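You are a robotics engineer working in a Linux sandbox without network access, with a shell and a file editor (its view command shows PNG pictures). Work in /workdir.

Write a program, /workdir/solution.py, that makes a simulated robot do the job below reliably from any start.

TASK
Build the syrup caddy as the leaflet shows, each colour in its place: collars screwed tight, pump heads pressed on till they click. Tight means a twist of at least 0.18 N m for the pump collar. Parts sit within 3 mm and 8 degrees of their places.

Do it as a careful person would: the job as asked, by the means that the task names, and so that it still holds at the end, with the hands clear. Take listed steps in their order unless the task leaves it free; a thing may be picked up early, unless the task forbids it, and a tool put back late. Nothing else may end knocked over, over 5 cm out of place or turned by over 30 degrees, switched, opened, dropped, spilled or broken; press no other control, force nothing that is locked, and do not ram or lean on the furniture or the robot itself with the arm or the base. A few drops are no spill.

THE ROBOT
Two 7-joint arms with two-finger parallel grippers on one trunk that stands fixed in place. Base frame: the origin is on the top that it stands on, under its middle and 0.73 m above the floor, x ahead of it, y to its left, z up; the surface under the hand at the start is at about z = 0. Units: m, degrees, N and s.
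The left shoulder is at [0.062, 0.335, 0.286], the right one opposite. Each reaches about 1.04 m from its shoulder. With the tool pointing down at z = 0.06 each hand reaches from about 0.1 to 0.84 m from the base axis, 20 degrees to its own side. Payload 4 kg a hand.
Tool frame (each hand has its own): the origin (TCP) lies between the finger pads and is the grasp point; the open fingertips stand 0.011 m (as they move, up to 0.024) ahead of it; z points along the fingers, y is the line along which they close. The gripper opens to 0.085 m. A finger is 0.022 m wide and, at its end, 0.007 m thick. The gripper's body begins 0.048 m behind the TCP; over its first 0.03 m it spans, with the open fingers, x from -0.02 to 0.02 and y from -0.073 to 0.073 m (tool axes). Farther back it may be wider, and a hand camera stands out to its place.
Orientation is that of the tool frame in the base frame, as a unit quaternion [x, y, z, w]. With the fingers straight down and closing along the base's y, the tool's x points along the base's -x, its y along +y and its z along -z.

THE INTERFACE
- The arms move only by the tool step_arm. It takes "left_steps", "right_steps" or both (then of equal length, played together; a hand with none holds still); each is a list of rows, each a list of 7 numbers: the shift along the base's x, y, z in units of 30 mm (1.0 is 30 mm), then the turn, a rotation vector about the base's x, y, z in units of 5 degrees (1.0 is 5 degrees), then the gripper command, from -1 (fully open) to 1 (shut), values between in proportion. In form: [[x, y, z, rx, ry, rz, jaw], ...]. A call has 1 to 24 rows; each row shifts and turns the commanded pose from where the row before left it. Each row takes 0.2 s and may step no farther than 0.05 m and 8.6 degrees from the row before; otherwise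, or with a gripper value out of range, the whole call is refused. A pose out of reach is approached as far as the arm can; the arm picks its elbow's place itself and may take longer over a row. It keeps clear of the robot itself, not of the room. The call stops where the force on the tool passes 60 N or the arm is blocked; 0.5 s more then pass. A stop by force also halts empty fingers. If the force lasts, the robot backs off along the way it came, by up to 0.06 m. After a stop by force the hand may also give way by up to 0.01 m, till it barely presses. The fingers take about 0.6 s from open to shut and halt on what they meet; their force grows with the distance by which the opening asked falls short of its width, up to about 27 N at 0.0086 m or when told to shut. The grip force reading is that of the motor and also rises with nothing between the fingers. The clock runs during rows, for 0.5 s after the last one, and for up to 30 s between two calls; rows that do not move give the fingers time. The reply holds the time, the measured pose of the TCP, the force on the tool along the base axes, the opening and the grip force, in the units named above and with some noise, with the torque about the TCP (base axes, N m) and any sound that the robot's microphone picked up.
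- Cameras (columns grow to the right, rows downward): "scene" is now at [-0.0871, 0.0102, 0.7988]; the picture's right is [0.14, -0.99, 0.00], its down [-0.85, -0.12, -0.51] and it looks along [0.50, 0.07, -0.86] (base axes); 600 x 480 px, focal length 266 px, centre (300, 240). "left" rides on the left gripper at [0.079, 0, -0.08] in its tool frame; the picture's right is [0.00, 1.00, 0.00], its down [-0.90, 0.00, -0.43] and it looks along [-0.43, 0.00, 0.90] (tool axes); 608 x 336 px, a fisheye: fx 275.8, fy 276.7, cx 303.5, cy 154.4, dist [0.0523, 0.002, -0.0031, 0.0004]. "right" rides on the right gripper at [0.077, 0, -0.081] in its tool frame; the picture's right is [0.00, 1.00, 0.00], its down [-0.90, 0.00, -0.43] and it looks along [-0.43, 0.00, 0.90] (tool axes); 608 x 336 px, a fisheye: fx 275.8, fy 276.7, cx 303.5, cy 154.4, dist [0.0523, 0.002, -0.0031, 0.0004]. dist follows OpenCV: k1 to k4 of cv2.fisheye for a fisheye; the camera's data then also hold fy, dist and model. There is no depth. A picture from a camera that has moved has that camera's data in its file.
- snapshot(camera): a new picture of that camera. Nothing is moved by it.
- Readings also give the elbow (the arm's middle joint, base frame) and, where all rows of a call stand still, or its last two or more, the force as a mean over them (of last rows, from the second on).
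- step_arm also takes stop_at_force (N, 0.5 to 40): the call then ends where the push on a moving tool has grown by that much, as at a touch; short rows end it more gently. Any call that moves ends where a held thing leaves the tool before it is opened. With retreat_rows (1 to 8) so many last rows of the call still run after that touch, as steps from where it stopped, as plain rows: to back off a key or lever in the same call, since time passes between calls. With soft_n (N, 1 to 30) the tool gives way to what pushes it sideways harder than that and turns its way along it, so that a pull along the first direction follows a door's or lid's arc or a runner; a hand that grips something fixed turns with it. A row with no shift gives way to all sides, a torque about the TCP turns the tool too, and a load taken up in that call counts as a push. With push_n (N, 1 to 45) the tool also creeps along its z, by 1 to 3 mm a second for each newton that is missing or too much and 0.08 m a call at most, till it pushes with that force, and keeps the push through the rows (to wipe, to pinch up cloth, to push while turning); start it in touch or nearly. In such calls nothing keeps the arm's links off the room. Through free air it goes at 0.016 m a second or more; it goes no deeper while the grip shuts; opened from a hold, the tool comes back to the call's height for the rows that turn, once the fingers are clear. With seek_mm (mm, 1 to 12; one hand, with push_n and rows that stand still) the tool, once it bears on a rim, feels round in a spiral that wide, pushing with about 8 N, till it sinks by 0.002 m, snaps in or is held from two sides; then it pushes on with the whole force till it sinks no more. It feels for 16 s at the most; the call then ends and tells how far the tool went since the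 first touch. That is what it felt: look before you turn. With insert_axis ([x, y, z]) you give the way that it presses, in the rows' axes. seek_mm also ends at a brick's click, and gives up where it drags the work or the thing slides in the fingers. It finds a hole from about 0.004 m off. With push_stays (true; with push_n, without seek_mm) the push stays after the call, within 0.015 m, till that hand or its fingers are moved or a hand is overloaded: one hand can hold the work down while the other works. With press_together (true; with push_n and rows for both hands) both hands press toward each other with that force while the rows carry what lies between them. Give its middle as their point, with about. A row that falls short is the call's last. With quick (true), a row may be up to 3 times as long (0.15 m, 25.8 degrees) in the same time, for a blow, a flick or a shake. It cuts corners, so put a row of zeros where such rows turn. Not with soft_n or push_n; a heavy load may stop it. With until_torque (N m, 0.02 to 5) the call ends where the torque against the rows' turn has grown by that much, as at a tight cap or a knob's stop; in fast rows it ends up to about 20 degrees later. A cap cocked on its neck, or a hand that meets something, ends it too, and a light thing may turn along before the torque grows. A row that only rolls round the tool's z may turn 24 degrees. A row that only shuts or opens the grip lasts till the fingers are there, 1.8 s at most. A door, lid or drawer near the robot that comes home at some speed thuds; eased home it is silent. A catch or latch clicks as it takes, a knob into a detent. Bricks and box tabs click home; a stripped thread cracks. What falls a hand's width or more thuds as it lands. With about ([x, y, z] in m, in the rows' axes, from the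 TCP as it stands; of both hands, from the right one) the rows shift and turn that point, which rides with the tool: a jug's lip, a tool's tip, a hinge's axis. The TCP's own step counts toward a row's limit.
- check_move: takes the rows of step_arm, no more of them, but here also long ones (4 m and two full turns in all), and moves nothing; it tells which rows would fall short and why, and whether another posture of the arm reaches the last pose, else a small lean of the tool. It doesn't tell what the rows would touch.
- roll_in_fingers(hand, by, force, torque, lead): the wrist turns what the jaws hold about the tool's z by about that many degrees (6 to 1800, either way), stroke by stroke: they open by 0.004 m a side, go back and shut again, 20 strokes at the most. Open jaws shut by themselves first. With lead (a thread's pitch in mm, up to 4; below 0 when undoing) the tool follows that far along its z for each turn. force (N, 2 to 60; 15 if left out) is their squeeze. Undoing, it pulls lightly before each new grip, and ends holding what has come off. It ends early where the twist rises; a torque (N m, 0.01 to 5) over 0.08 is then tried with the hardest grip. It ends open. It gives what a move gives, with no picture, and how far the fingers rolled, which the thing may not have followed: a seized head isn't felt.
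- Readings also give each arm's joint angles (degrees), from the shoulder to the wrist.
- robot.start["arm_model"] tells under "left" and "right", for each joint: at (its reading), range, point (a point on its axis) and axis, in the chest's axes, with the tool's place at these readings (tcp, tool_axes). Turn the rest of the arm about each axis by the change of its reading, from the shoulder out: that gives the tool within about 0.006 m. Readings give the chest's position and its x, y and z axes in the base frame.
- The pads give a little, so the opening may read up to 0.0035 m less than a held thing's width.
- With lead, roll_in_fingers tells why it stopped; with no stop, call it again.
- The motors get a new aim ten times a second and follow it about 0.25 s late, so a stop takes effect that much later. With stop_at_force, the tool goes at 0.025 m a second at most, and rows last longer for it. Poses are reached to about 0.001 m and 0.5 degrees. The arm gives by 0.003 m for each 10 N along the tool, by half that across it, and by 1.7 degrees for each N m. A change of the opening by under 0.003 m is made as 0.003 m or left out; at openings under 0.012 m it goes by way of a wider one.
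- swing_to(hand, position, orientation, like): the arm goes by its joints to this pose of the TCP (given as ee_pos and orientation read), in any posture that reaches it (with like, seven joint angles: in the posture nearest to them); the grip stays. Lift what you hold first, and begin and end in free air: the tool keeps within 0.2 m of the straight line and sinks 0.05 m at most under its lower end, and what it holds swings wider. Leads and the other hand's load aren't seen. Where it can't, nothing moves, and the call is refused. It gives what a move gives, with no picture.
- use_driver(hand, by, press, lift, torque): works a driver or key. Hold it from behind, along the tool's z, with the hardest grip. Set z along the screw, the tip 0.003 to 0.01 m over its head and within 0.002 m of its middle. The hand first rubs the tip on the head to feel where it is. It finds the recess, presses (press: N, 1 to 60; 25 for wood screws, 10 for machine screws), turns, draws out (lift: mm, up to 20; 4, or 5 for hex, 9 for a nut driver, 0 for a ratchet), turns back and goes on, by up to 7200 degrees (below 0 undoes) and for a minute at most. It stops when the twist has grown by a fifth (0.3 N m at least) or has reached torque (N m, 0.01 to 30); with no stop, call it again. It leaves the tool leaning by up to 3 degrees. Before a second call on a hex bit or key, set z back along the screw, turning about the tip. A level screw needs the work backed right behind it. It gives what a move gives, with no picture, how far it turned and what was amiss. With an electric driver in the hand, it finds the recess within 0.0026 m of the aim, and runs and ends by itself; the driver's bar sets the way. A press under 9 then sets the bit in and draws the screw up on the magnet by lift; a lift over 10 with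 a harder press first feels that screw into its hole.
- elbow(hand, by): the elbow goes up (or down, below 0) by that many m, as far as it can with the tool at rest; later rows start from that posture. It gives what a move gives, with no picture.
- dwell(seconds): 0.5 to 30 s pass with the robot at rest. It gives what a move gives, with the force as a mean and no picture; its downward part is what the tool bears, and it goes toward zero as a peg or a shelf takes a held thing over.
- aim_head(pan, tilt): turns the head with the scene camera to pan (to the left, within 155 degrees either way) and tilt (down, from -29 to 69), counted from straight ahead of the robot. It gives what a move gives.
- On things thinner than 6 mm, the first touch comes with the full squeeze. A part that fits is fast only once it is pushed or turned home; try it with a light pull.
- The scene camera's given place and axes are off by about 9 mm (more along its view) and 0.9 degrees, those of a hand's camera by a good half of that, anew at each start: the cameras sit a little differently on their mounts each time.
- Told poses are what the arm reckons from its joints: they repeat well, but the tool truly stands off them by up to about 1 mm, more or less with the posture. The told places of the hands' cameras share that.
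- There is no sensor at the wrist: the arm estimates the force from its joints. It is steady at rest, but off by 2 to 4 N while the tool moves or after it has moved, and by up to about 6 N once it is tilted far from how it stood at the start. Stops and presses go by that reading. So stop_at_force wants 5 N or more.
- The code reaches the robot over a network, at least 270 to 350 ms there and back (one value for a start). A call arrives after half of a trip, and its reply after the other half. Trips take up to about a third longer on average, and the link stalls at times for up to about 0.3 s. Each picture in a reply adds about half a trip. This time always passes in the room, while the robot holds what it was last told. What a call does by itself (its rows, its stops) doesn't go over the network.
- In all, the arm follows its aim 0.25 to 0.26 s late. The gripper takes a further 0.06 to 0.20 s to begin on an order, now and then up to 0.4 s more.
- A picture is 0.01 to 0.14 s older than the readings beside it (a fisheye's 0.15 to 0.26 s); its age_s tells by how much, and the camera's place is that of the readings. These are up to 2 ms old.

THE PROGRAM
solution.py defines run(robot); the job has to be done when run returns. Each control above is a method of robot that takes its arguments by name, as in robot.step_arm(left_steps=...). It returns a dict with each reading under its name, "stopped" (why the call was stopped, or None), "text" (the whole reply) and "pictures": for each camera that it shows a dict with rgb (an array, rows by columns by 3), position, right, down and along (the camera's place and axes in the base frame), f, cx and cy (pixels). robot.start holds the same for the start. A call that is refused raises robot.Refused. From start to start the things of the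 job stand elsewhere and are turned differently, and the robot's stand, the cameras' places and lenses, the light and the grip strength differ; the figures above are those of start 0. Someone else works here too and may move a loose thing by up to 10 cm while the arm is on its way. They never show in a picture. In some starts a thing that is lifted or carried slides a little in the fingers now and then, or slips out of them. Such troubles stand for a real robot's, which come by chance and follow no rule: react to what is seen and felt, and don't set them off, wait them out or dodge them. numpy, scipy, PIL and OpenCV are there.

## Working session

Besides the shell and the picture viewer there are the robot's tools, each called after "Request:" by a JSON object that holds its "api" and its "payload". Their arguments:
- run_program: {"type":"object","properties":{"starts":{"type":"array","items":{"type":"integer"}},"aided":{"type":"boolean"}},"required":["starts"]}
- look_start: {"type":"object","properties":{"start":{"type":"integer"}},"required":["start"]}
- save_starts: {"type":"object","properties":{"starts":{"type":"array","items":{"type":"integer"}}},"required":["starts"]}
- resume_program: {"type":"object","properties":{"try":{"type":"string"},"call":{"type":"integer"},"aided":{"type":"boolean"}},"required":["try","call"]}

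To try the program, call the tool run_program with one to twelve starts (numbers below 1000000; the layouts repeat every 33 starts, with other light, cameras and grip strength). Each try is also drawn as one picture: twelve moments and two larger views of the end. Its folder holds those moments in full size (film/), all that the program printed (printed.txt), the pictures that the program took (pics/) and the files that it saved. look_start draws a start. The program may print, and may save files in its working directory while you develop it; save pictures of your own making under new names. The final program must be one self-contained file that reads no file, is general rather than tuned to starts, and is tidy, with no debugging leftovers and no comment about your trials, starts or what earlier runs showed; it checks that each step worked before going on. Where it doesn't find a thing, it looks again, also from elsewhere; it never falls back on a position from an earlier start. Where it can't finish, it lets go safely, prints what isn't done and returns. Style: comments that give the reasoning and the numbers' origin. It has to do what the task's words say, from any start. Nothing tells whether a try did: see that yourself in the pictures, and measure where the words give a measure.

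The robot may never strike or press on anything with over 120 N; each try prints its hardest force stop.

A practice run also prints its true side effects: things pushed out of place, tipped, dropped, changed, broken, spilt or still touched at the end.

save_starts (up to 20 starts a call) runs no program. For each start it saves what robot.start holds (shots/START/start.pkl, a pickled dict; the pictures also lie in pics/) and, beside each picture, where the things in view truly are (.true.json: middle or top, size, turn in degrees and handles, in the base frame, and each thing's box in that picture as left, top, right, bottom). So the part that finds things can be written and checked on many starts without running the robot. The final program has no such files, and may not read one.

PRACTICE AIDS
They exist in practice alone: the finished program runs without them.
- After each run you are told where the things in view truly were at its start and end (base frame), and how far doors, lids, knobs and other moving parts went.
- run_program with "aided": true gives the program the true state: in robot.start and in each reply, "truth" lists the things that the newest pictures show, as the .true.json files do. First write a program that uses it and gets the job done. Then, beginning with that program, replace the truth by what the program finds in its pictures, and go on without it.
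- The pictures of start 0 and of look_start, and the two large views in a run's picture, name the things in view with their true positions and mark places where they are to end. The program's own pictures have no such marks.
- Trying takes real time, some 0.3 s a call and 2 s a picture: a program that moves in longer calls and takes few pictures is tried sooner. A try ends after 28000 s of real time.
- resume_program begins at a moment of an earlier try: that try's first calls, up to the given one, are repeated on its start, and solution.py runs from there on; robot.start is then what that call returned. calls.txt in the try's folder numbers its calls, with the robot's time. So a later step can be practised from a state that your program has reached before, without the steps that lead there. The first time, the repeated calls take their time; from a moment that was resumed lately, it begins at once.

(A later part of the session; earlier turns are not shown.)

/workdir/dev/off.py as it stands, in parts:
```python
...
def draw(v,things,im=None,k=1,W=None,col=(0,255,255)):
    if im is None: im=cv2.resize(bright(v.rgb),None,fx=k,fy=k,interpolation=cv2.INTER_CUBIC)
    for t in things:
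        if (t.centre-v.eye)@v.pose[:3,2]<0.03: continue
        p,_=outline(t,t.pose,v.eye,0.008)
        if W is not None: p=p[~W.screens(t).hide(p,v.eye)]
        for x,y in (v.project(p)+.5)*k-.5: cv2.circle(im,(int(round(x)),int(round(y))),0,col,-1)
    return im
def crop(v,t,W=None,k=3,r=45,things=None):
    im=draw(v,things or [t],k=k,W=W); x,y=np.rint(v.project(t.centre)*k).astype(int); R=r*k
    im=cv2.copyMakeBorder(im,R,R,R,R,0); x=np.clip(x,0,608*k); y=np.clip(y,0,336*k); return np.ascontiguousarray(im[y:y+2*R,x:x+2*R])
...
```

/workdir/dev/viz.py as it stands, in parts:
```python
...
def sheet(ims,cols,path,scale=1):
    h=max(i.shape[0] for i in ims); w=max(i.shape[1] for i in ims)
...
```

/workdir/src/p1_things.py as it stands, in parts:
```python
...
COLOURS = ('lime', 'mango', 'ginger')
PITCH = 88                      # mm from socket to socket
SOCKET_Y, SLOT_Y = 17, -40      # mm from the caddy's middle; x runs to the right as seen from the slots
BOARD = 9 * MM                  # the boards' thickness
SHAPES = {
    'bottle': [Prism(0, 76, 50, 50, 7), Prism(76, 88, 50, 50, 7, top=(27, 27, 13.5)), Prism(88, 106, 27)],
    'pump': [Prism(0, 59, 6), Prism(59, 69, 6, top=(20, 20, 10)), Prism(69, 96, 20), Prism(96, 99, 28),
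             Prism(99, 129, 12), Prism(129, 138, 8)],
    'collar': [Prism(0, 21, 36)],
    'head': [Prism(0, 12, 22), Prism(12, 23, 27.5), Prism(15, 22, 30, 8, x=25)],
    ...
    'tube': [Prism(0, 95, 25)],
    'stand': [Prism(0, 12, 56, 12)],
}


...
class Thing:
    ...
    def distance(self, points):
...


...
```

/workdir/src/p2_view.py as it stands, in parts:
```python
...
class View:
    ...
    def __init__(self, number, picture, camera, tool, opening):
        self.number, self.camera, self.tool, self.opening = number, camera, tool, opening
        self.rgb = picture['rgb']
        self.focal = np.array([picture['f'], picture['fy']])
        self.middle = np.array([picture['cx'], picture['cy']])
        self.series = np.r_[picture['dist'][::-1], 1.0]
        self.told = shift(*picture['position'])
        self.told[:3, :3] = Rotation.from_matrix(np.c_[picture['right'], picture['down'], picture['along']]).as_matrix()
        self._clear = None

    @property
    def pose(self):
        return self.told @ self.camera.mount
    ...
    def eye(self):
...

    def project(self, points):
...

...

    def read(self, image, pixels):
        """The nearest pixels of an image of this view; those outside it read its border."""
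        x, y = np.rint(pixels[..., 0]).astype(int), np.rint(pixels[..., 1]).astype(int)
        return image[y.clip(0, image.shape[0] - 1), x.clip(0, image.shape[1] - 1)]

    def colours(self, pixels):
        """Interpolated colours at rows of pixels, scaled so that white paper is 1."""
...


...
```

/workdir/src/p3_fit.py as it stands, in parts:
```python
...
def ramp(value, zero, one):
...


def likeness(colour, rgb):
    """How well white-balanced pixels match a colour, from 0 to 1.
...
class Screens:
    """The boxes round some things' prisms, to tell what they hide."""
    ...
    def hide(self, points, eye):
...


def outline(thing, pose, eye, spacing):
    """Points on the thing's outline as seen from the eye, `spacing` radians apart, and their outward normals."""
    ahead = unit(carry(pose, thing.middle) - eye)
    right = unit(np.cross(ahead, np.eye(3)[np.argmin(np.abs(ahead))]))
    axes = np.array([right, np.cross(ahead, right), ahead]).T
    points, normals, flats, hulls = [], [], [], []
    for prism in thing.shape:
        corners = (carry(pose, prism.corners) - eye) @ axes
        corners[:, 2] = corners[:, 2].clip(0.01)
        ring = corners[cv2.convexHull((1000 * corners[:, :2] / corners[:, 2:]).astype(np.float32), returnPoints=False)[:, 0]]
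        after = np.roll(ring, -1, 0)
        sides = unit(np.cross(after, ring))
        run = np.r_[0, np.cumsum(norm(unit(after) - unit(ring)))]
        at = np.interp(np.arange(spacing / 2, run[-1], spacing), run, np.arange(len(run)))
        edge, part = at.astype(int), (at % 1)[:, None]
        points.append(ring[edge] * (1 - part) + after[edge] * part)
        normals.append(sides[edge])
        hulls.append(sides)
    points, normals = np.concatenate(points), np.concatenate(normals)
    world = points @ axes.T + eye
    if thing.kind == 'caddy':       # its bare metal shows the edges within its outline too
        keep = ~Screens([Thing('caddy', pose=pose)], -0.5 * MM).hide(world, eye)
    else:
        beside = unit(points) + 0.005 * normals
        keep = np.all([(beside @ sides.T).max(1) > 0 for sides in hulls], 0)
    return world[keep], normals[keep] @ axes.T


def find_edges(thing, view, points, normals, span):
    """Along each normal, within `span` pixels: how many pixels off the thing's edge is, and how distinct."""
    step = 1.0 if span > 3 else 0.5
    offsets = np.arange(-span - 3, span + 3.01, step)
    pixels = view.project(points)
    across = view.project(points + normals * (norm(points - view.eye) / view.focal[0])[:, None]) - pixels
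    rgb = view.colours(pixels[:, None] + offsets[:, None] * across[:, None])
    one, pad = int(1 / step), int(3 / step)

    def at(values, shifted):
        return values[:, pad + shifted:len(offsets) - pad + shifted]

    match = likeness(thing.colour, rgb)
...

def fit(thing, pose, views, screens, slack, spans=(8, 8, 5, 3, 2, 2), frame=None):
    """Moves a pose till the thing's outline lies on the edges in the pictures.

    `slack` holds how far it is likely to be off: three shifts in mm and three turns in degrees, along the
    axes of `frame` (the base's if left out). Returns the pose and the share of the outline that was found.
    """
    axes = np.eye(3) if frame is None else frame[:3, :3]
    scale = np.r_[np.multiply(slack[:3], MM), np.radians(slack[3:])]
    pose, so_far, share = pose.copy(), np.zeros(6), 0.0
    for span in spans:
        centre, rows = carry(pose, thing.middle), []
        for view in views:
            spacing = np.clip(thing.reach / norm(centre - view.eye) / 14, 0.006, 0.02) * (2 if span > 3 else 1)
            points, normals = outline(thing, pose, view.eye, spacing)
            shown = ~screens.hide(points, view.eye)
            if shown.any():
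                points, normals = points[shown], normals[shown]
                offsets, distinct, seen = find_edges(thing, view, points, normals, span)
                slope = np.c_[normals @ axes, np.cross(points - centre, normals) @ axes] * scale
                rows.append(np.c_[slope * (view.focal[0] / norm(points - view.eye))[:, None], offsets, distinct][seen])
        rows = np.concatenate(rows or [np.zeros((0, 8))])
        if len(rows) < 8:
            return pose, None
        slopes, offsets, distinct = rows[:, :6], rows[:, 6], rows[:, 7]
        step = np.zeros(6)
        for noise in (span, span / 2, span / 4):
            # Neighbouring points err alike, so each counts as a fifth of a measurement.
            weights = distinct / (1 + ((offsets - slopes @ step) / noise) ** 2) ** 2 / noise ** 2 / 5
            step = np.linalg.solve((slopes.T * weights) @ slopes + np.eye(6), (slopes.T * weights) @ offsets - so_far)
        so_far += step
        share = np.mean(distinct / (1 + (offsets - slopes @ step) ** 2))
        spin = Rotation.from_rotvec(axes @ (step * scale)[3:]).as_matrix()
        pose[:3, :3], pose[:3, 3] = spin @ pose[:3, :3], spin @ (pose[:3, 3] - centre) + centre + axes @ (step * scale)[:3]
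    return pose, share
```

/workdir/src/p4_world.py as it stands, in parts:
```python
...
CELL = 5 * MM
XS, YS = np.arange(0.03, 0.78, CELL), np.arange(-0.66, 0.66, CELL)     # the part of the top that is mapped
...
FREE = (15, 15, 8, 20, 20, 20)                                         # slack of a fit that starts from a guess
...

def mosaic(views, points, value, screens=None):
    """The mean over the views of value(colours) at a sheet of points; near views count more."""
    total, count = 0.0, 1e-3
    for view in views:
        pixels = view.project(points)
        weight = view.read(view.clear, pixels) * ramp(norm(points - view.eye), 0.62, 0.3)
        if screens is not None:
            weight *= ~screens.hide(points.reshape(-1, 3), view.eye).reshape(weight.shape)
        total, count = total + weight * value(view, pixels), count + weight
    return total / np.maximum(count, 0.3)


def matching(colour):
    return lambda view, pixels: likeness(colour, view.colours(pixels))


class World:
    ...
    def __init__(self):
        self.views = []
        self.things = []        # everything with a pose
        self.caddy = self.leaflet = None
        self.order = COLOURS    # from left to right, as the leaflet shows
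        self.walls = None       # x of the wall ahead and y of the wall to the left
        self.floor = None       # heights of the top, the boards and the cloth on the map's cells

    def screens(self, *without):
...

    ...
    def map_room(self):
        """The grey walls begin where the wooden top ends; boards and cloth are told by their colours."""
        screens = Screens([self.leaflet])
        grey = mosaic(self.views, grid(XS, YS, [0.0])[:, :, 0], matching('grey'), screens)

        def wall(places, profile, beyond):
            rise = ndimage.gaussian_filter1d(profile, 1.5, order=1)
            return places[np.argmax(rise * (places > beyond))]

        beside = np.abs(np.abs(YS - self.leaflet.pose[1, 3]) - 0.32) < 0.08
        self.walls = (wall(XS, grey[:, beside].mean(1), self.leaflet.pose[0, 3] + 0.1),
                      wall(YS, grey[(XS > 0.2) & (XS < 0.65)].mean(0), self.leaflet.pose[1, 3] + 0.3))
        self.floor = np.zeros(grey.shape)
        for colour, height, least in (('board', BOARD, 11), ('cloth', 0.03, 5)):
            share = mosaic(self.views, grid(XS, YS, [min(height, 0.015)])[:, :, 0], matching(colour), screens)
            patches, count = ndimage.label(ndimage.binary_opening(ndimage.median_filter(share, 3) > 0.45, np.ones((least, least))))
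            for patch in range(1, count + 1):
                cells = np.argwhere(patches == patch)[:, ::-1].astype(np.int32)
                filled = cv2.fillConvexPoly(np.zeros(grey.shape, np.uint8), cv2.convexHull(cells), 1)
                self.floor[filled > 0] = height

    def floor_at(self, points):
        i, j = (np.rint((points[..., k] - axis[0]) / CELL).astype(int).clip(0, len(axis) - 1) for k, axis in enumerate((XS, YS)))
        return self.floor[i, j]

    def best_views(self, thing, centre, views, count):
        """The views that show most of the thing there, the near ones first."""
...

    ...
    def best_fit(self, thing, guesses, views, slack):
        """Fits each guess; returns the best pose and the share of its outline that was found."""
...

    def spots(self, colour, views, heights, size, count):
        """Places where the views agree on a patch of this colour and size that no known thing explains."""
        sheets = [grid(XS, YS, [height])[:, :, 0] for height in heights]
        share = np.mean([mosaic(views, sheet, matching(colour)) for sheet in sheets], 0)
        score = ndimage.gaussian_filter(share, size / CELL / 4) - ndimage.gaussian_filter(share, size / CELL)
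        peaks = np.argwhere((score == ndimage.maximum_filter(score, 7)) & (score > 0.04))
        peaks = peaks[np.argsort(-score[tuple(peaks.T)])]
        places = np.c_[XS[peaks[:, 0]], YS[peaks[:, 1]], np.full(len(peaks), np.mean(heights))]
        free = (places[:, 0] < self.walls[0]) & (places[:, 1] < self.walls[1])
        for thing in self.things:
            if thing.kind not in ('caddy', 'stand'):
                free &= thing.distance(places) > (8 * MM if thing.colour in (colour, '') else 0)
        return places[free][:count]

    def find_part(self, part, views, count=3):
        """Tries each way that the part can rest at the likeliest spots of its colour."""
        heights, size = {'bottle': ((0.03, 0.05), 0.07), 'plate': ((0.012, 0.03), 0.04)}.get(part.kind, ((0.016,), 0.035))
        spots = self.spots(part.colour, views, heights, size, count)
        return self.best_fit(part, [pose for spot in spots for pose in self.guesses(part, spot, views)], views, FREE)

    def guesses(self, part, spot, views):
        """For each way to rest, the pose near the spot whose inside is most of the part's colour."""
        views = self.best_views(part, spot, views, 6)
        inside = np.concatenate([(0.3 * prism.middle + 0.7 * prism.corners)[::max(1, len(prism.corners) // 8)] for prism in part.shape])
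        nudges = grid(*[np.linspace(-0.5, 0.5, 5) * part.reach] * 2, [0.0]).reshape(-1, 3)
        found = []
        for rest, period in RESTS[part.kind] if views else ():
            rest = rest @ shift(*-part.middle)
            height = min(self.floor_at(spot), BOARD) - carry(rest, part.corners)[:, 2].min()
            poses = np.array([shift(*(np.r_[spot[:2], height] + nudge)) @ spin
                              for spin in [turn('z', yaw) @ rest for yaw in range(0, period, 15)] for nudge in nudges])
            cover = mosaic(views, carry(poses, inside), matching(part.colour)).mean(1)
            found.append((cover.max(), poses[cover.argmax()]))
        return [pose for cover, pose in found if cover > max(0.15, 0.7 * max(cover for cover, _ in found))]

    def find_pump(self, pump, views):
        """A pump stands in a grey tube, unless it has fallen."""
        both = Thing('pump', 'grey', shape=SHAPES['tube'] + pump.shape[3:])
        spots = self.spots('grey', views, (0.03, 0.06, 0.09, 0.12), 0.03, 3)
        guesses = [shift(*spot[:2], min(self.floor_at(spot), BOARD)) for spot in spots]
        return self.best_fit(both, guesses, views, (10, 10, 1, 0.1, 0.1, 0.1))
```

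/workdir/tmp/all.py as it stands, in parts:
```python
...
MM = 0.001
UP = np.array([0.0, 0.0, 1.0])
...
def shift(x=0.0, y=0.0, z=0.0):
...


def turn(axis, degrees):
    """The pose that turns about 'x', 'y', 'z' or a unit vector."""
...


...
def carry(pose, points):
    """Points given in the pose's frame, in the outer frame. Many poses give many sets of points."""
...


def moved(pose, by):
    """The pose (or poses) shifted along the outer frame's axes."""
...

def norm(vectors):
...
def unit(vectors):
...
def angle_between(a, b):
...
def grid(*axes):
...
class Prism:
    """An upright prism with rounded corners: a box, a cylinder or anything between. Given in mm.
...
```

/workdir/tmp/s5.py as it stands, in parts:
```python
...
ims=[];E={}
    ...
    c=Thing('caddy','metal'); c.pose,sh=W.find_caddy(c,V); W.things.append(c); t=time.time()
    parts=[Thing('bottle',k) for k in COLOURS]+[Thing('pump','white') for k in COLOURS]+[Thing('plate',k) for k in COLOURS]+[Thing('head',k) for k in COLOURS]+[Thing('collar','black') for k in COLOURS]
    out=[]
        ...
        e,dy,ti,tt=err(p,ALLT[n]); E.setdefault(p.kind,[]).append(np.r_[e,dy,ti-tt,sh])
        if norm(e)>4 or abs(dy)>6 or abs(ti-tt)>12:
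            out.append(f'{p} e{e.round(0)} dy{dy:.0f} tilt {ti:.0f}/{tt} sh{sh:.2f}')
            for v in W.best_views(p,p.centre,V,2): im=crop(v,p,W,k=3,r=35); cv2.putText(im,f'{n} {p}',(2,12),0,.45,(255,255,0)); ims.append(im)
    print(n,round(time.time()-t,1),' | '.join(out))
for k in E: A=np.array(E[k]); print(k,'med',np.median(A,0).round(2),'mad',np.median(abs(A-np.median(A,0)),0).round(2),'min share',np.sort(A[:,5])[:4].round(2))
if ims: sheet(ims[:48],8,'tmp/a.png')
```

View /workdir/tmp/a.png

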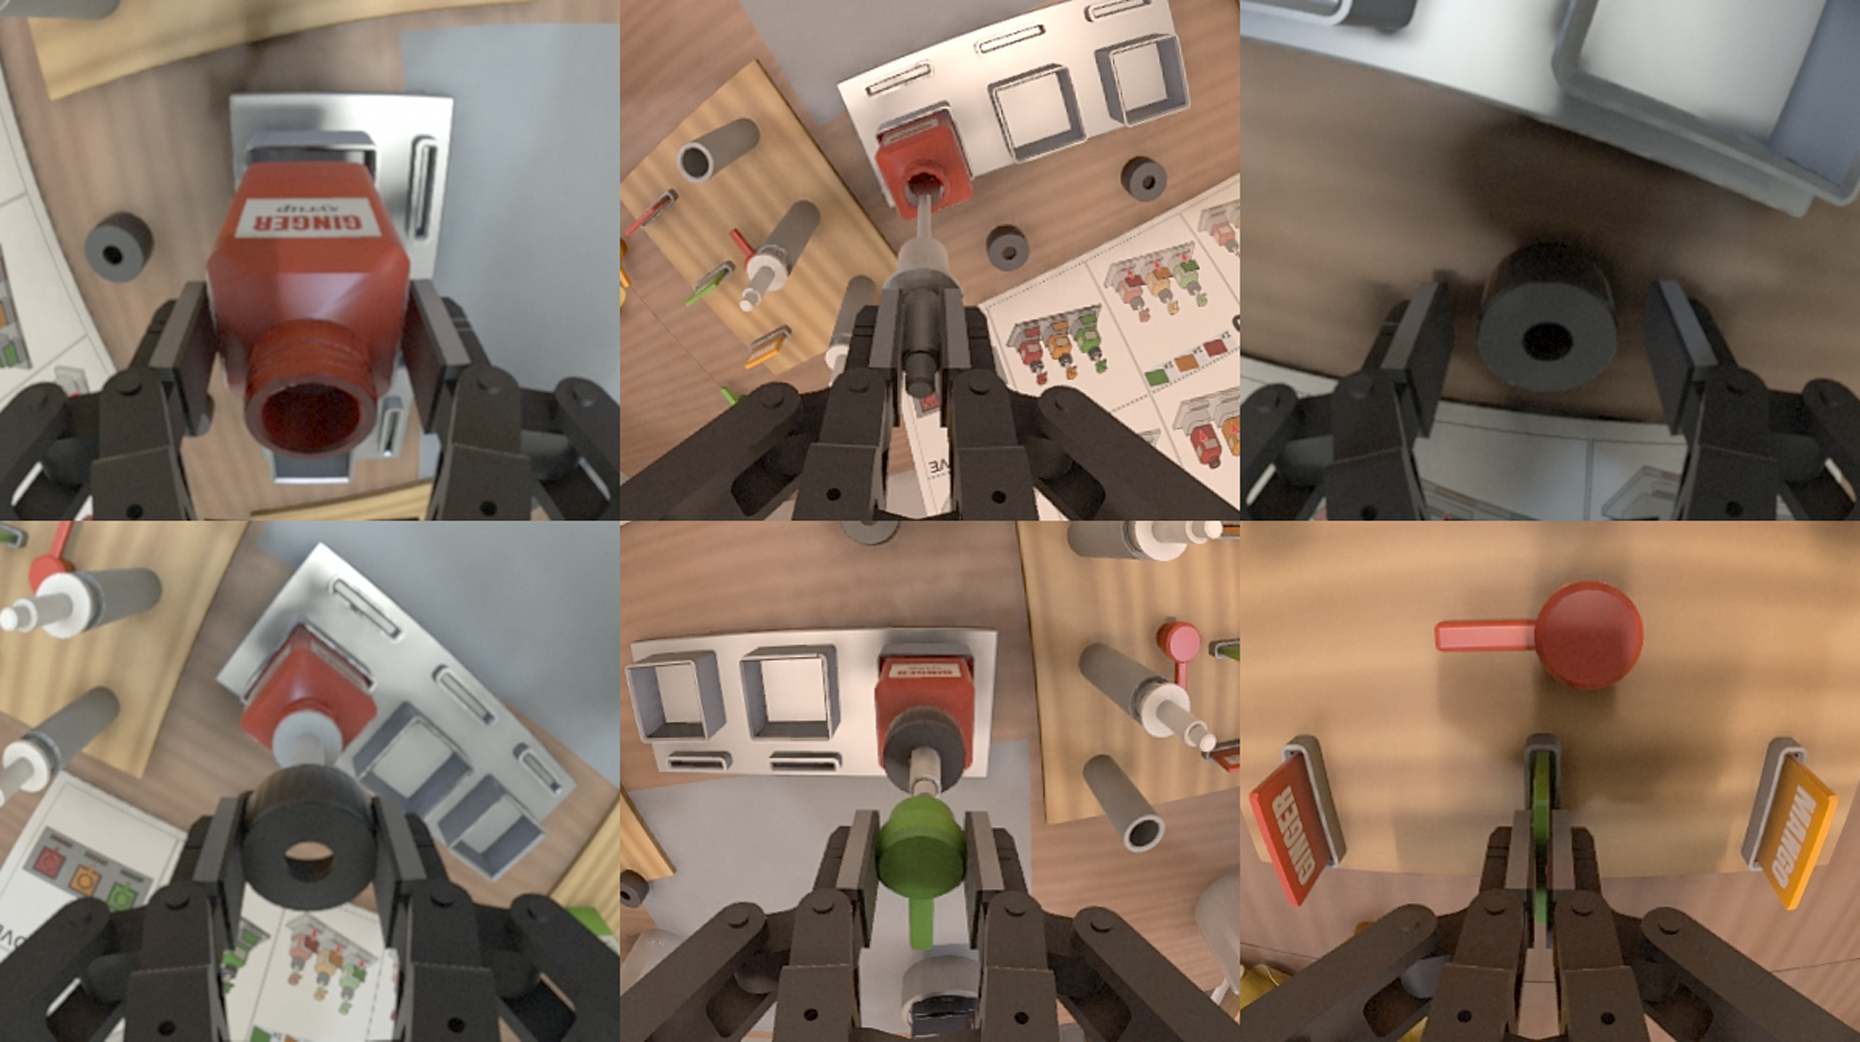

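```bash
cd /workdir; python3 - <<'E'
import re
s=open('src/p1_things.py').read()
s=s.replace("""    'stand': [Prism(0, 12, 56, 12)],
}
""","""    'stand': [Prism(0, 10, 54, 12)],
}

# Edges that show within a thing's outline, as flat rings, each with the way that its face looks along z.
RIMS = {
    'bottle': [(Prism(106, 106, 27), 1), (Prism(106, 106, 21), 1)],
    'pump': [(Prism(99, 99, 28), 1)],
    'collar': [(Prism(21, 21, 36), 1), (Prism(21, 21, 14), 1), (Prism(0, 0, 36), -1), (Prism(0, 0, 30), -1)],
    'head': [(Prism(0, 0, 22), -1), (Prism(0, 0, 9), -1)],
    'caddy': [(Prism(12, 12, 270, 110), 1)]
             + [(Prism(45, 45, size, size, x=k * PITCH, y=SOCKET_Y), 1) for k in (-1, 0, 1) for size in (58, 53)]
             + [(Prism(22, 22, 56, 12, x=k * PITCH, y=SLOT_Y), 1) for k in (-1, 0, 1)],
}
""")
open('src/p1_things.py','w').write(s)

s=open('src/p2_view.py').read()
s=s.replace("        self._clear = None\n\n    @property\n    def pose","        self._clear, self._masks = None, {}\n\n    @property\n    def pose")
s=s.replace('''    def read(self, image, pixels):''','''    def mask(self, colour):
        """How well each pixel matches a colour, in 255ths. Labels and highlights on the syrup colours are filled in."""
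        if colour not in self._masks:
            mask = (255 * likeness(colour, self.rgb / self.camera.white)).astype(np.uint8)
            if colour in COLOURS:
                rims, _ = cv2.findContours((mask > 127).astype(np.uint8), cv2.RETR_EXTERNAL, cv2.CHAIN_APPROX_SIMPLE)
                cv2.drawContours(mask, rims, -1, 255, -1)
            self._masks[colour] = mask
        return self._masks[colour]

    def read(self, image, pixels):''')
open('src/p2_view.py','w').write(s)

s=open('src/p3_fit.py').read()
a=s.index('def outline('); b=s.index('def fit(')
s=s[:a]+'''def outline(thing, pose, eye, spacing):
    """Points on the thing's edges as seen from the eye, `spacing` radians apart.

    Returns the points, their outward normals and whether each lies on the outer outline.
    """
    ahead = unit(carry(pose, thing.middle) - eye)
    right = unit(np.cross(ahead, np.eye(3)[np.argmin(np.abs(ahead))]))
    axes = np.array([right, np.cross(ahead, right), ahead]).T
    rims = [rim for rim, way in RIMS.get(thing.kind, ()) if way * pose[:3, 2] @ unit(eye - carry(pose, rim.middle)) > 0.2]
    points, normals, hulls = [], [], []
    for prism in thing.shape + rims:
        corners = (carry(pose, prism.corners) - eye) @ axes
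        flat = 1000 * corners[:, :2] / corners[:, 2:].clip(0.01)
        ring = corners[cv2.convexHull(flat.astype(np.float32), returnPoints=False)[:, 0]]
        after = np.roll(ring, -1, 0)
        hulls.append(unit(np.cross(after, ring)))
        run = np.r_[0, np.cumsum(norm(unit(after) - unit(ring)))]
        at = np.interp(np.arange(spacing / 2, run[-1], spacing), run, np.arange(len(run)))
        edge, part = at.astype(int), (at % 1)[:, None]
        points.append(ring[edge] * (1 - part) + after[edge] * part)
        normals.append(hulls[-1][edge])
    on_rim = np.repeat(np.arange(len(points)) >= len(thing.shape), [len(some) for some in points])
    points, normals = np.concatenate(points), np.concatenate(normals)
    beside = unit(points) + 0.005 * normals
    outer = np.all([(beside @ sides.T).max(1) > 0 for sides in hulls[:len(thing.shape)]], 0)
    points = points @ axes.T + eye
    inner = ~outer & (on_rim | (thing.kind == 'caddy'))     # on bare metal every edge shows
    inner[inner] = ~Screens([Thing(thing.kind, pose=pose, shape=thing.shape)], -0.5 * MM).hide(points[inner], eye)
    keep = inner | (outer & ~on_rim)
    return points[keep], normals[keep] @ axes.T, outer[keep]


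def find_edges(colour, view, points, normals, outer, span):
    """Along each normal, within `span` pixels: how many pixels off the edge is, how distinct, and whether in view."""
    step = 1.0 if span > 3 else 0.5
    offsets = np.arange(-span - 3, span + 3.01, step)
    pixels = view.project(points)
    across = view.project(points + normals * (norm(points - view.eye) / view.focal[0])[:, None]) - pixels
    rgb = view.colours(pixels[:, None] + offsets[:, None] * across[:, None])

    def at(values, by):
        return values[:, int((3 + by) / step):len(offsets) - int((3 - by) / step)]

    match = likeness(colour, rgb)
    inside, outside = (at(match, -1.5) + at(match, -3)) / 2, (at(match, 2) + at(match, 3)) / 2
    change = at(rgb, 1) - at(rgb, -1)
    contrast = norm(change) / (norm(at(rgb, 0)) + 0.1)
    if colour in COLOURS:
        strength = inside * (1 - outside) * ((at(match, -1) - at(match, 1)).clip(0) + 0.3 if span > 3 else contrast)
    elif colour == 'black':
        strength = (0.8 * inside + 0.2) * contrast * (change.sum(-1) > 0)
    else:
        strength = (inside + 0.05) * np.sqrt(contrast) * (0.65 - 0.3 * outside)
    strength = np.where(outer[:, None], strength, contrast * (0.3 + 0.7 * np.maximum(inside, outside)))
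    offsets = at(offsets[None], 0)[0]
    best = offsets[np.argmax(strength * np.exp(-0.5 * (offsets / span) ** 2), 1)]
    near = np.abs(offsets - best[:, None]) <= 1.01
    peak = (strength * near).max(1)
    weights = near * (strength - 0.6 * peak[:, None]).clip(0) + 1e-9
    seen = view.read(view.clear, pixels - 2 * across) & view.read(view.clear, pixels + 2 * across)
    return weights @ offsets / weights.sum(1), ramp(peak, 0.05, 0.22), seen > 0


'''+s[b:]
s=s.replace('''        centre, rows = carry(pose, thing.middle), []
''','''        centre, rows, unseen = carry(pose, thing.middle), [], 0
''')
s=s.replace('''            points, normals = outline(thing, pose, view.eye, spacing)
            shown = ~screens.hide(points, view.eye)
            if shown.any():
                points, normals = points[shown], normals[shown]
                offsets, distinct, seen = find_edges(thing, view, points, normals, span)
                slope = np.c_[normals @ axes, np.cross(points - centre, normals) @ axes] * scale
                rows.append(np.c_[slope * (view.focal[0] / norm(points - view.eye))[:, None], offsets, distinct][seen])
''','''            points, normals, outer = outline(thing, pose, view.eye, spacing)
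            offsets, distinct, seen = find_edges(thing.colour, view, points, normals, outer, span)
            seen &= ~screens.hide(points, view.eye) & (outer | (span <= 5))
            slope = np.c_[normals @ axes, np.cross(points - centre, normals) @ axes] * scale
            rows.append(np.c_[slope * (view.focal[0] / norm(points - view.eye))[:, None], offsets, distinct][seen])
            unseen += np.sum(~seen)
''')
s=s.replace("share = np.mean(distinct / (1 + (offsets - slopes @ step) ** 2))","share = np.sum(distinct / (1 + (offsets - slopes @ step) ** 2)) / (len(rows) + 0.15 * unseen)")
open('src/p3_fit.py','w').write(s)

s=open('src/p4_world.py').read()
a=s.index('FREE ='); b=s.index('def mosaic')
s=s[:a]+'''FREE = (10, 10, 8, 20, 20, 20)                                         # slack of a thing that may lean
FLAT = (10, 10, 0.7, 0.5, 0.5, 15)                                     # slack of a thing that rests on the level

# How each kind can rest: what points up in its frame, and after how much yaw it looks the same again.
# A lying bottle rests on its foot and its shoulder, a pump on its tube's end and its flange, a head on
# its skirt, its cap and its spout.
RESTS = {
    'bottle': [((0, 0, 1), 90), ((1, 0, 0.035), 360), ((1, 0, 1), 360)],
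    'pump': [((1, 0, 0.11), 360)],
    'collar': [((0, 0, 1), 1), ((0, 0, -1), 1), ((1, 0, 0), 180)],
    'head': [((0, 0, 1), 360), ((0, 0, -1), 360), ((-0.26, 0.94, 0.23), 360), ((-0.26, -0.94, 0.23), 360)],
    'plate': [((0, 0, 1), 180), ((0, 1, 0), 180)],
}


def resting(up):
    """The least turn that brings a direction of a part's frame to the top."""
    axis = np.cross(up, UP)
    return turn(unit(axis) if norm(axis) > 1e-6 else 'x', angle_between(np.array(up, float), UP))


'''+s[b:]
s=s.replace('"""The mean over the views of value(colours) at a sheet of points; near views count more."""','"""The mean over the views of value(view, pixels) at some points; near views count more."""')
s=s.replace("return lambda view, pixels: likeness(colour, view.colours(pixels))","return lambda view, pixels: view.read(view.mask(colour), pixels) / 255")
a=s.index("        for colour, height, least in"); b=s.index('    def floor_at')
s=s[:a]+'''        for colour, height in (('board', BOARD), ('cloth', 0.03)):
            share = mosaic(self.views, grid(XS, YS, [min(height, 0.015)])[:, :, 0], matching(colour), screens)
            patches, count = ndimage.label(ndimage.binary_opening(share > 0.5, np.ones((3, 3))))
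            for patch in range(1, count + 1):
                cells = np.argwhere(patches == patch)[:, ::-1].astype(np.int32)
                if len(cells) > (700 if colour == 'board' else 150):
                    rim = cv2.boxPoints(cv2.minAreaRect(cells)) if colour == 'board' else cv2.convexHull(cells)
                    cv2.fillConvexPoly(self.floor, np.rint(rim).astype(np.int32), height)

'''+s[b:]
a=s.index('    def spots(')
s=s[:a]+'''    def spots(self, colour, views, heights, size, count):
        """Places where the views agree on a patch of this colour and size that no known thing explains."""
        key = (colour, heights, *views)
        if key not in self.shares:
            self.shares[key] = np.mean([mosaic(views, grid(XS, YS, [z])[:, :, 0], matching(colour)) for z in heights], 0)
        share = self.shares[key]
        score = ndimage.gaussian_filter(share, size / CELL / 4) - ndimage.gaussian_filter(share, size / CELL)
        peaks = np.argwhere((score == ndimage.maximum_filter(score, 7)) & (score > 0.03))
        peaks = peaks[np.argsort(-score[tuple(peaks.T)])]
        places = np.c_[XS[peaks[:, 0]], YS[peaks[:, 1]], np.full(len(peaks), np.mean(heights))]
        free = (places[:, 0] < self.walls[0]) & (places[:, 1] < self.walls[1])
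        for thing in self.things:
            if thing.kind not in ('caddy', 'stand'):
                free &= thing.distance(places) > (10 * MM if thing.colour in (colour, '') else 0)
        return places[free][:count]

    def guesses(self, part, spot, views):
        """For each way to rest, the pose near the spot that the part's colour fills best without spilling over."""
        cell = part.reach / 10
        corner = np.r_[spot[:2] - 18 * cell, 0]
        block = mosaic(self.best_views(part, spot, views, 7), corner + cell * grid(*map(np.arange, (37, 37, 27))), matching(part.colour))
        probes = grid(*[np.arange(-12, 13) * cell] * 3).reshape(-1, 3) + part.middle
        depth = np.min([prism.distance(probes) for prism in part.shape], 0)
        inside, shell = (some[::len(some) // 60 + 1] for some in (probes[depth < 0.2 * cell], probes[np.abs(depth - 3 * cell) < cell / 2]))
        nudges = grid(np.arange(-6, 7), np.arange(-6, 7), [0]).reshape(-1, 1, 1, 3)
        found = []
        for up, period in RESTS[part.kind]:
            rest = resting(up) @ shift(*-part.middle)
            height = min(self.floor_at(spot), BOARD) - carry(rest, part.corners)[:, 2].min()
            poses = np.array([shift(*spot[:2], height) @ turn('z', yaw) @ rest for yaw in range(0, period, 12)])
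            filled = []
            for points in (inside, shell):
                index = (np.rint((carry(poses, points) - corner) / cell).astype(int) + nudges).clip(0, np.subtract(block.shape, 1))
                filled.append(np.mean(block[index[..., 0], index[..., 1], index[..., 2]] ** 2, -1))
            score = filled[0] - 0.5 * filled[1]
            nudge, yaw = np.unravel_index(score.argmax(), score.shape)
            found.append((score.max(), moved(poses[yaw], nudges[nudge, 0, 0] * cell)))
        return [pose for score, pose in found if score > max(0.05, 0.5 * max(score for score, _ in found))]

    def fit_at(self, part, spot, views):
        """The part's pose near a spot. It is taken to lean only where that fits clearly better than resting flat."""
        pose, share = self.best_fit(part, self.guesses(part, spot, views), views, FLAT)
        if pose is None or part.kind == 'plate':
            return pose, share
        leaning, better = self.best_fit(part, [pose], views, FREE)
        return (leaning, better) if better > share + 0.04 else (pose, share)

    def find_part(self, part, views):
        """Tries the likeliest spots of the part's colour."""
        heights, size = {'bottle': ((0.03, 0.05), 0.07), 'plate': ((0.012, 0.035), 0.04)}.get(part.kind, ((0.016,), 0.035))
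        best = None, 0.0
        for spot in self.spots(part.colour, views, heights, size, 4):
            best = max(best, self.fit_at(part, spot, views), key=lambda found: found[1])
            if best[1] > 0.55:
                break
        return best

    def find_pump(self, pump, views):
        """A pump stands in a grey tube, unless it has fallen."""
        both = Thing('pump', 'grey', shape=SHAPES['tube'] + pump.shape[3:])
        spots = self.spots('grey', views, (0.03, 0.06, 0.09, 0.12), 0.03, 3)
        return self.best_fit(both, [shift(*spot[:2], min(self.floor_at(spot), BOARD)) for spot in spots], views, FLAT)
'''
s=s.replace("        self.floor = None  ","        self.shares = {}        # maps of colour that were worked out before\n        self.floor = None  ")
open('src/p4_world.py','w').write(s)
s=open('dev/off.py').read().replace("p,_=outline","p,_,_=outline"); open('dev/off.py','w').write(s)
s=open('tmp/s5.py').read().replace("[Thing('plate',k) for k in COLOURS]+[Thing('head',k) for k in COLOURS]","[Thing('head',k) for k in COLOURS]+[Thing('plate',k) for k in COLOURS]").replace("abs(ti-tt)>12","abs(ti-tt)>8").replace("sheet(ims[:48],8,'tmp/a.png')","sheet(ims[:32],8,'tmp/a%s.png'%(sys.argv[1] if sys.argv[1:] else ''))").replace("crop(v,p,W,k=3,r=35)","crop(v,p,W,k=3,r=35) if p.kind!='bottle' else crop(v,p,W,k=1,r=105)"); open('tmp/s5.py','w').write(s)
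E
cat > tmp/two.sh <<'E'
export OMP_NUM_THREADS=1 OPENBLAS_NUM_THREADS=1
python3 $1 0 1 2 4 5 6 8 11 > tmp/o1 2>&1 & python3 $1 12 13 15 20 24 27 29 30 > tmp/o2 2>&1; wait; cat tmp/o1 tmp/o2
E
rm -f tmp/*.png; time sh tmp/two.sh tmp/s5.py
```

```text
Traceback (most recent call last):
  File "/workdir/tmp/s5.py", line 7, in <module>
    c=Thing('caddy','metal'); c.pose,sh=W.find_caddy(c,V); W.things.append(c); t=time.time()
                                        ~~~~~~~~~~~~^^^^^
  File "/workdir/tmp/all.py", line 627, in find_caddy
    return self.best_fit(caddy, guesses, views, FLAT)
           ~~~~~~~~~~~~~^^^^^^^^^^^^^^^^^^^^^^^^^^^^^
  File "/workdir/tmp/all.py", line 632, in best_fit
    fits = [fit(thing, pose, self.best_views(thing, carry(pose, thing.middle), views, 7), screens, slack) for pose in guesses]
            ~~~^^^^^^^^^^^^^^^^^^^^^^^^^^^^^^^^^^^^^^^^^^^^^^^^^^^^^^^^^^^^^^^^^^^^^^^^^^^^^^^^^^^^^^^^^^
  File "/workdir/tmp/all.py", line 458, in fit
    offsets, distinct, seen = find_edges(thing.colour, view, points, normals, outer, span)
                              ~~~~~~~~~~^^^^^^^^^^^^^^^^^^^^^^^^^^^^^^^^^^^^^^^^^^^^^^^^^^
  File "/workdir/tmp/all.py", line 425, in find_edges
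    inside, outside = (at(match, -1.5) + at(match, -3)) / 2, (at(match, 2) + at(match, 3)) / 2
                       ~~~~~~~~~~~~~~~~^~~~~~~~~~~~~~~
ValueError: operands could not be broadcast together with shapes (253,18) (253,17) 
Traceback (most recent call last):
  File "/workdir/tmp/s5.py", line 7, in <module>
    c=Thing('caddy','metal'); c.pose,sh=W.find_caddy(c,V); W.things.append(c); t=time.time()
                                        ~~~~~~~~~~~~^^^^^
  File "/workdir/tmp/all.py", line 627, in find_caddy
    return self.best_fit(caddy, guesses, views, FLAT)
           ~~~~~~~~~~~~~^^^^^^^^^^^^^^^^^^^^^^^^^^^^^
  File "/workdir/tmp/all.py", line 632, in best_fit
    fits = [fit(thing, pose, self.best_views(thing, carry(pose, thing.middle), views, 7), screens, slack) for pose in guesses]
            ~~~^^^^^^^^^^^^^^^^^^^^^^^^^^^^^^^^^^^^^^^^^^^^^^^^^^^^^^^^^^^^^^^^^^^^^^^^^^^^^^^^^^^^^^^^^^
  File "/workdir/tmp/all.py", line 458, in fit
    offsets, distinct, seen = find_edges(thing.colour, view, points, normals, outer, span)
                              ~~~~~~~~~~^^^^^^^^^^^^^^^^^^^^^^^^^^^^^^^^^^^^^^^^^^^^^^^^^^
  File "/workdir/tmp/all.py", line 425, in find_edges
    inside, outside = (at(match, -1.5) + at(match, -3)) / 2, (at(match, 2) + at(match, 3)) / 2
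                       ~~~~~~~~~~~~~~~~^~~~~~~~~~~~~~~
ValueError: operands could not be broadcast together with shapes (252,18) (252,17) 
real	0m7.312s
user	0m11.872s
sys	0m1.643s
```

```bash
cd /workdir; python3 - <<'E'
s=open('src/p3_fit.py').read()
s=s.replace("        return values[:, int((3 + by) / step):len(offsets) - int((3 - by) / step)]","        return values[:, int((3 + by) / step):][:, :int(2 * span / step) + 1]")
open('src/p3_fit.py','w').write(s)
E
rm -f tmp/*.png; time sh tmp/two.sh tmp/s5.py
```

```text
Traceback (most recent call last):
  File "/workdir/tmp/s5.py", line 11, in <module>
    p.pose,sh=(W.find_pump if p.kind=='pump' else W.find_part)(p,V)
              ~~~~~~~~~~~~~~~~~~~~~~~~~~~~~~~~~~~~~~~~~~~~~~~~^^^^^
  File "/workdir/tmp/all.py", line 687, in find_part
    best = max(best, self.fit_at(part, spot, views), key=lambda found: found[1])
                     ~~~~~~~~~~~^^^^^^^^^^^^^^^^^^^
  File "/workdir/tmp/all.py", line 676, in fit_at
    pose, share = self.best_fit(part, self.guesses(part, spot, views), views, FLAT)
                                      ~~~~~~~~~~~~^^^^^^^^^^^^^^^^^^^
  File "/workdir/tmp/all.py", line 667, in guesses
    index = (np.rint((carry(poses, points) - corner) / cell).astype(int) + nudges).clip(0, np.subtract(block.shape, 1))
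ValueError: operands could not be broadcast together with shapes (169,15,56,3) () (0,) 
12 14.7 lime head e[-0. -2. -2.] dy-1 tilt 13/0 sh0.72 | mango head e[ 1.  1. -4.] dy0 tilt 8/180 sh0.58
Traceback (most recent call last):
  File "/workdir/tmp/s5.py", line 11, in <module>
    p.pose,sh=(W.find_pump if p.kind=='pump' else W.find_part)(p,V)
              ~~~~~~~~~~~~~~~~~~~~~~~~~~~~~~~~~~~~~~~~~~~~~~~~^^^^^
  File "/workdir/tmp/all.py", line 687, in find_part
    best = max(best, self.fit_at(part, spot, views), key=lambda found: found[1])
                     ~~~~~~~~~~~^^^^^^^^^^^^^^^^^^^
  File "/workdir/tmp/all.py", line 676, in fit_at
    pose, share = self.best_fit(part, self.guesses(part, spot, views), views, FLAT)
                                      ~~~~~~~~~~~~^^^^^^^^^^^^^^^^^^^
  File "/workdir/tmp/all.py", line 667, in guesses
    index = (np.rint((carry(poses, points) - corner) / cell).astype(int) + nudges).clip(0, np.subtract(block.shape, 1))
ValueError: operands could not be broadcast together with shapes (169,15,56,3) () (0,) 
real	0m37.540s
user	0m53.813s
sys	0m1.836s
```

```bash
cd /workdir; sed -i 's/    total, count = 0.0, 1e-3/    total = count = np.zeros(points.shape[:-1])/' src/p4_world.py; export OMP_NUM_THREADS=1 OPENBLAS_NUM_THREADS=1; python3 -m cProfile -s tottime tmp/s5.py 12 | head -30 | cut -c1-150; rm -f tmp/*.png; time sh tmp/two.sh tmp/s5.py
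```

```text
12 13.0 lime head e[-0. -2. -2.] dy-1 tilt 13/0 sh0.72 | mango head e[ 1.  1. -4.] dy0 tilt 8/180 sh0.58
bottle med [0.88 0.25 0.71 0.53 0.25 0.68] mad [0.31 0.12 0.15 0.49 0.   0.  ] min share [0.67 0.68 0.68]
pump med [0.36 0.89 0.11 0.   0.2  0.78] mad [0.1  0.11 0.03 0.   0.02 0.02] min share [0.75 0.78 0.79]
head med [ 1.17  0.16 -2.93  0.    1.66  0.71] mad [2.600e-01 1.270e+00 1.040e+00 4.100e-01 1.129e+01 1.000e-02] min share [0.58 0.71 0.72]
plate med [ 0.76  0.6  -0.04  0.98  0.14  0.6 ] mad [0.51 0.23 0.   0.05 0.06 0.04] min share [0.55 0.6  0.64]
collar med [ 0.61 -0.51 -0.6   0.    0.02  0.69] mad [0.21 0.4  0.17 0.   0.13 0.01] min share [0.63 0.69 0.7 ]
         4073612 function calls (4055731 primitive calls) in 20.524 seconds

   Ordered by: internal time

   ncalls  tottime  percall  cumtime  percall filename:lineno(function)
    42704    3.279    0.000    3.279    0.000 {method 'reduce' of 'numpy.ufunc' objects}
     6494    2.178    0.000    2.631    0.000 all.py:226(project)
     2242    1.158    0.001    5.463    0.002 all.py:381(outline)
      240    0.757    0.003    0.757    0.003 {filter2D}
     5888    0.721    0.000    1.971    0.000 all.py:373(hide)
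    40783    0.708    0.000    0.802    0.000 _methods.py:98(_clip)
     2364    0.693    0.000    2.941    0.001 all.py:336(likeness)
     7146    0.646    0.000    1.138    0.000 all.py:267(read)
     2238    0.561    0.000    2.219    0.001 all.py:413(find_edges)
    67722    0.537    0.000    0.537    0.000 {built-in method numpy._core._multiarray_umath.c_einsum}
    16658    0.480    0.000    1.530    0.000 numeric.py:1556(cross)
       15    0.458    0.031    1.517    0.101 all.py:651(guesses)
   109859    0.403    0.000    0.616    0.000 numeric.py:1420(normalize_axis_tuple)
    67722    0.392    0.000    1.072    0.000 all.py:57(norm)
       46    0.391    0.008    7.425    0.161 all.py:505(mosaic)
      624    0.368    0.001    2.841    0.005 all.py:257(mask)
    14773    0.362    0.000    0.492    0.000 _index_tricks_impl.py:344(__getitem__)
       56    0.343    0.006    9.778    0.175 all.py:444(fit)
    11196    0.329    0.000    0.546    0.000 all.py:332(ramp)
0 11.2 
1 15.0 mango bottle e[-28.   1.  -2.] dy0 tilt 68/88 sh0.32
2 17.3 
4 20.5 ginger bottle e[-2. -1. -1.] dy0 tilt 50/17 sh0.41 | mango head e[  2. -26.  -1.] dy-169 tilt 0/0 sh0.48 | mango plate e[ 3.  1. -0.] dy6 tilt 0/0 sh0.35
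5 18.9 mango plate e[4. 6. 0.] dy26 tilt 0/0 sh0.22 | black collar e[ 1. -1. -1.] dy0 tilt 7/22 sh0.60 | black collar e[-1.  2. -1.] dy0 tilt 84/29 sh0.54
6 24.3 ginger bottle e[0. 1. 4.] dy0 tilt 94/88 sh0.54
8 16.7 
11 35.6 lime bottle e[-3.  3.  1.] dy0 tilt 91/88 sh0.48 | mango bottle e[-38. -33.  21.] dy0 tilt 51/88 sh0.28 | ginger bottle e[-2.  1.  2.] dy0 tilt 53/13 sh0.47 | black collar e[-0. -1. -5.] dy0 tilt 0/22 sh0.46
bottle med [-0.06 -0.04  0.69 -0.    0.25  0.61] mad [0.51 0.67 0.66 0.19 0.2  0.04] min share [0.28 0.32 0.41 0.47]
pump med [0.15 0.08 0.34 0.   0.14 0.76] mad [0.67 0.61 0.1  0.   0.06 0.04] min share [0.66 0.66 0.67 0.68]
head med [-0.26 -0.42 -0.52  0.04  0.06  0.66] mad [0.57 0.77 0.14 0.79 0.02 0.04] min share [0.48 0.56 0.61 0.62]
plate med [ 0.01 -0.02  0.04  0.28  0.13  0.51] mad [0.92 0.69 0.06 0.91 0.04 0.04] min share [0.22 0.35 0.43 0.43]
collar med [-0.02 -0.22 -0.69  0.    0.06  0.62] mad [0.52 0.57 0.23 0.   0.03 0.06] min share [0.44 0.46 0.46 0.48]
12 11.3 lime head e[-0. -2. -2.] dy-1 tilt 13/0 sh0.72 | mango head e[ 1.  1. -4.] dy0 tilt 8/180 sh0.58
13 15.5 ginger bottle e[-21.  10.   1.] dy0 tilt 88/88 sh0.28 | mango plate e[6. 5. 0.] dy21 tilt 0/0 sh0.24
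15 14.8 lime head e[-0. -1. -2.] dy1 tilt 9/0 sh0.69 | mango plate e[ 2.  0. -0.] dy8 tilt 0/0 sh0.34
20 14.2 lime bottle e[4. 1. 0.] dy-2 tilt 0/0 sh0.62 | ginger bottle e[3. 5. 0.] dy3 tilt 0/0 sh0.73
24 16.5 mango head e[ 3. -3. -0.] dy0 tilt 0/0 sh0.72 | lime plate e[ 2. -3.  0.] dy0 tilt 0/0 sh0.56 | mango plate e[ 4. -2. -0.] dy4 tilt 0/0 sh0.43
27 18.6 ginger bottle e[-3.  2.  3.] dy0 tilt 1/0 sh0.59 | black collar e[ 6. 11. -9.] dy0 tilt 0/0 sh0.55
29 24.6 
30 26.0 black collar e[ 2.  0. -3.] dy0 tilt 4/0 sh0.72
bottle med [0.52 0.36 0.72 0.   0.21 0.63] mad [0.75 0.83 0.38 0.31 0.09 0.04] min share [0.28 0.54 0.55 0.56]
pump med [ 0.32 -0.31  0.31  0.    0.1   0.76] mad [0.98 0.64 0.2  0.   0.04 0.03] min share [0.69 0.69 0.7  0.71]
head med [ 0.25 -1.06 -0.58  0.    0.06  0.69] mad [0.77 0.69 0.33 1.   0.03 0.04] min share [0.53 0.53 0.55 0.58]
plate med [ 0.89 -0.32 -0.04  0.31  0.11  0.49] mad [0.69 0.63 0.08 1.23 0.04 0.04] min share [0.24 0.34 0.35 0.42]
collar med [ 0.61 -0.19 -0.76  0.    0.06  0.62] mad [0.32 0.38 0.33 0.   0.04 0.03] min share [0.38 0.46 0.53 0.55]
real	3m39.363s
user	6m30.581s
sys	0m3.046s
```

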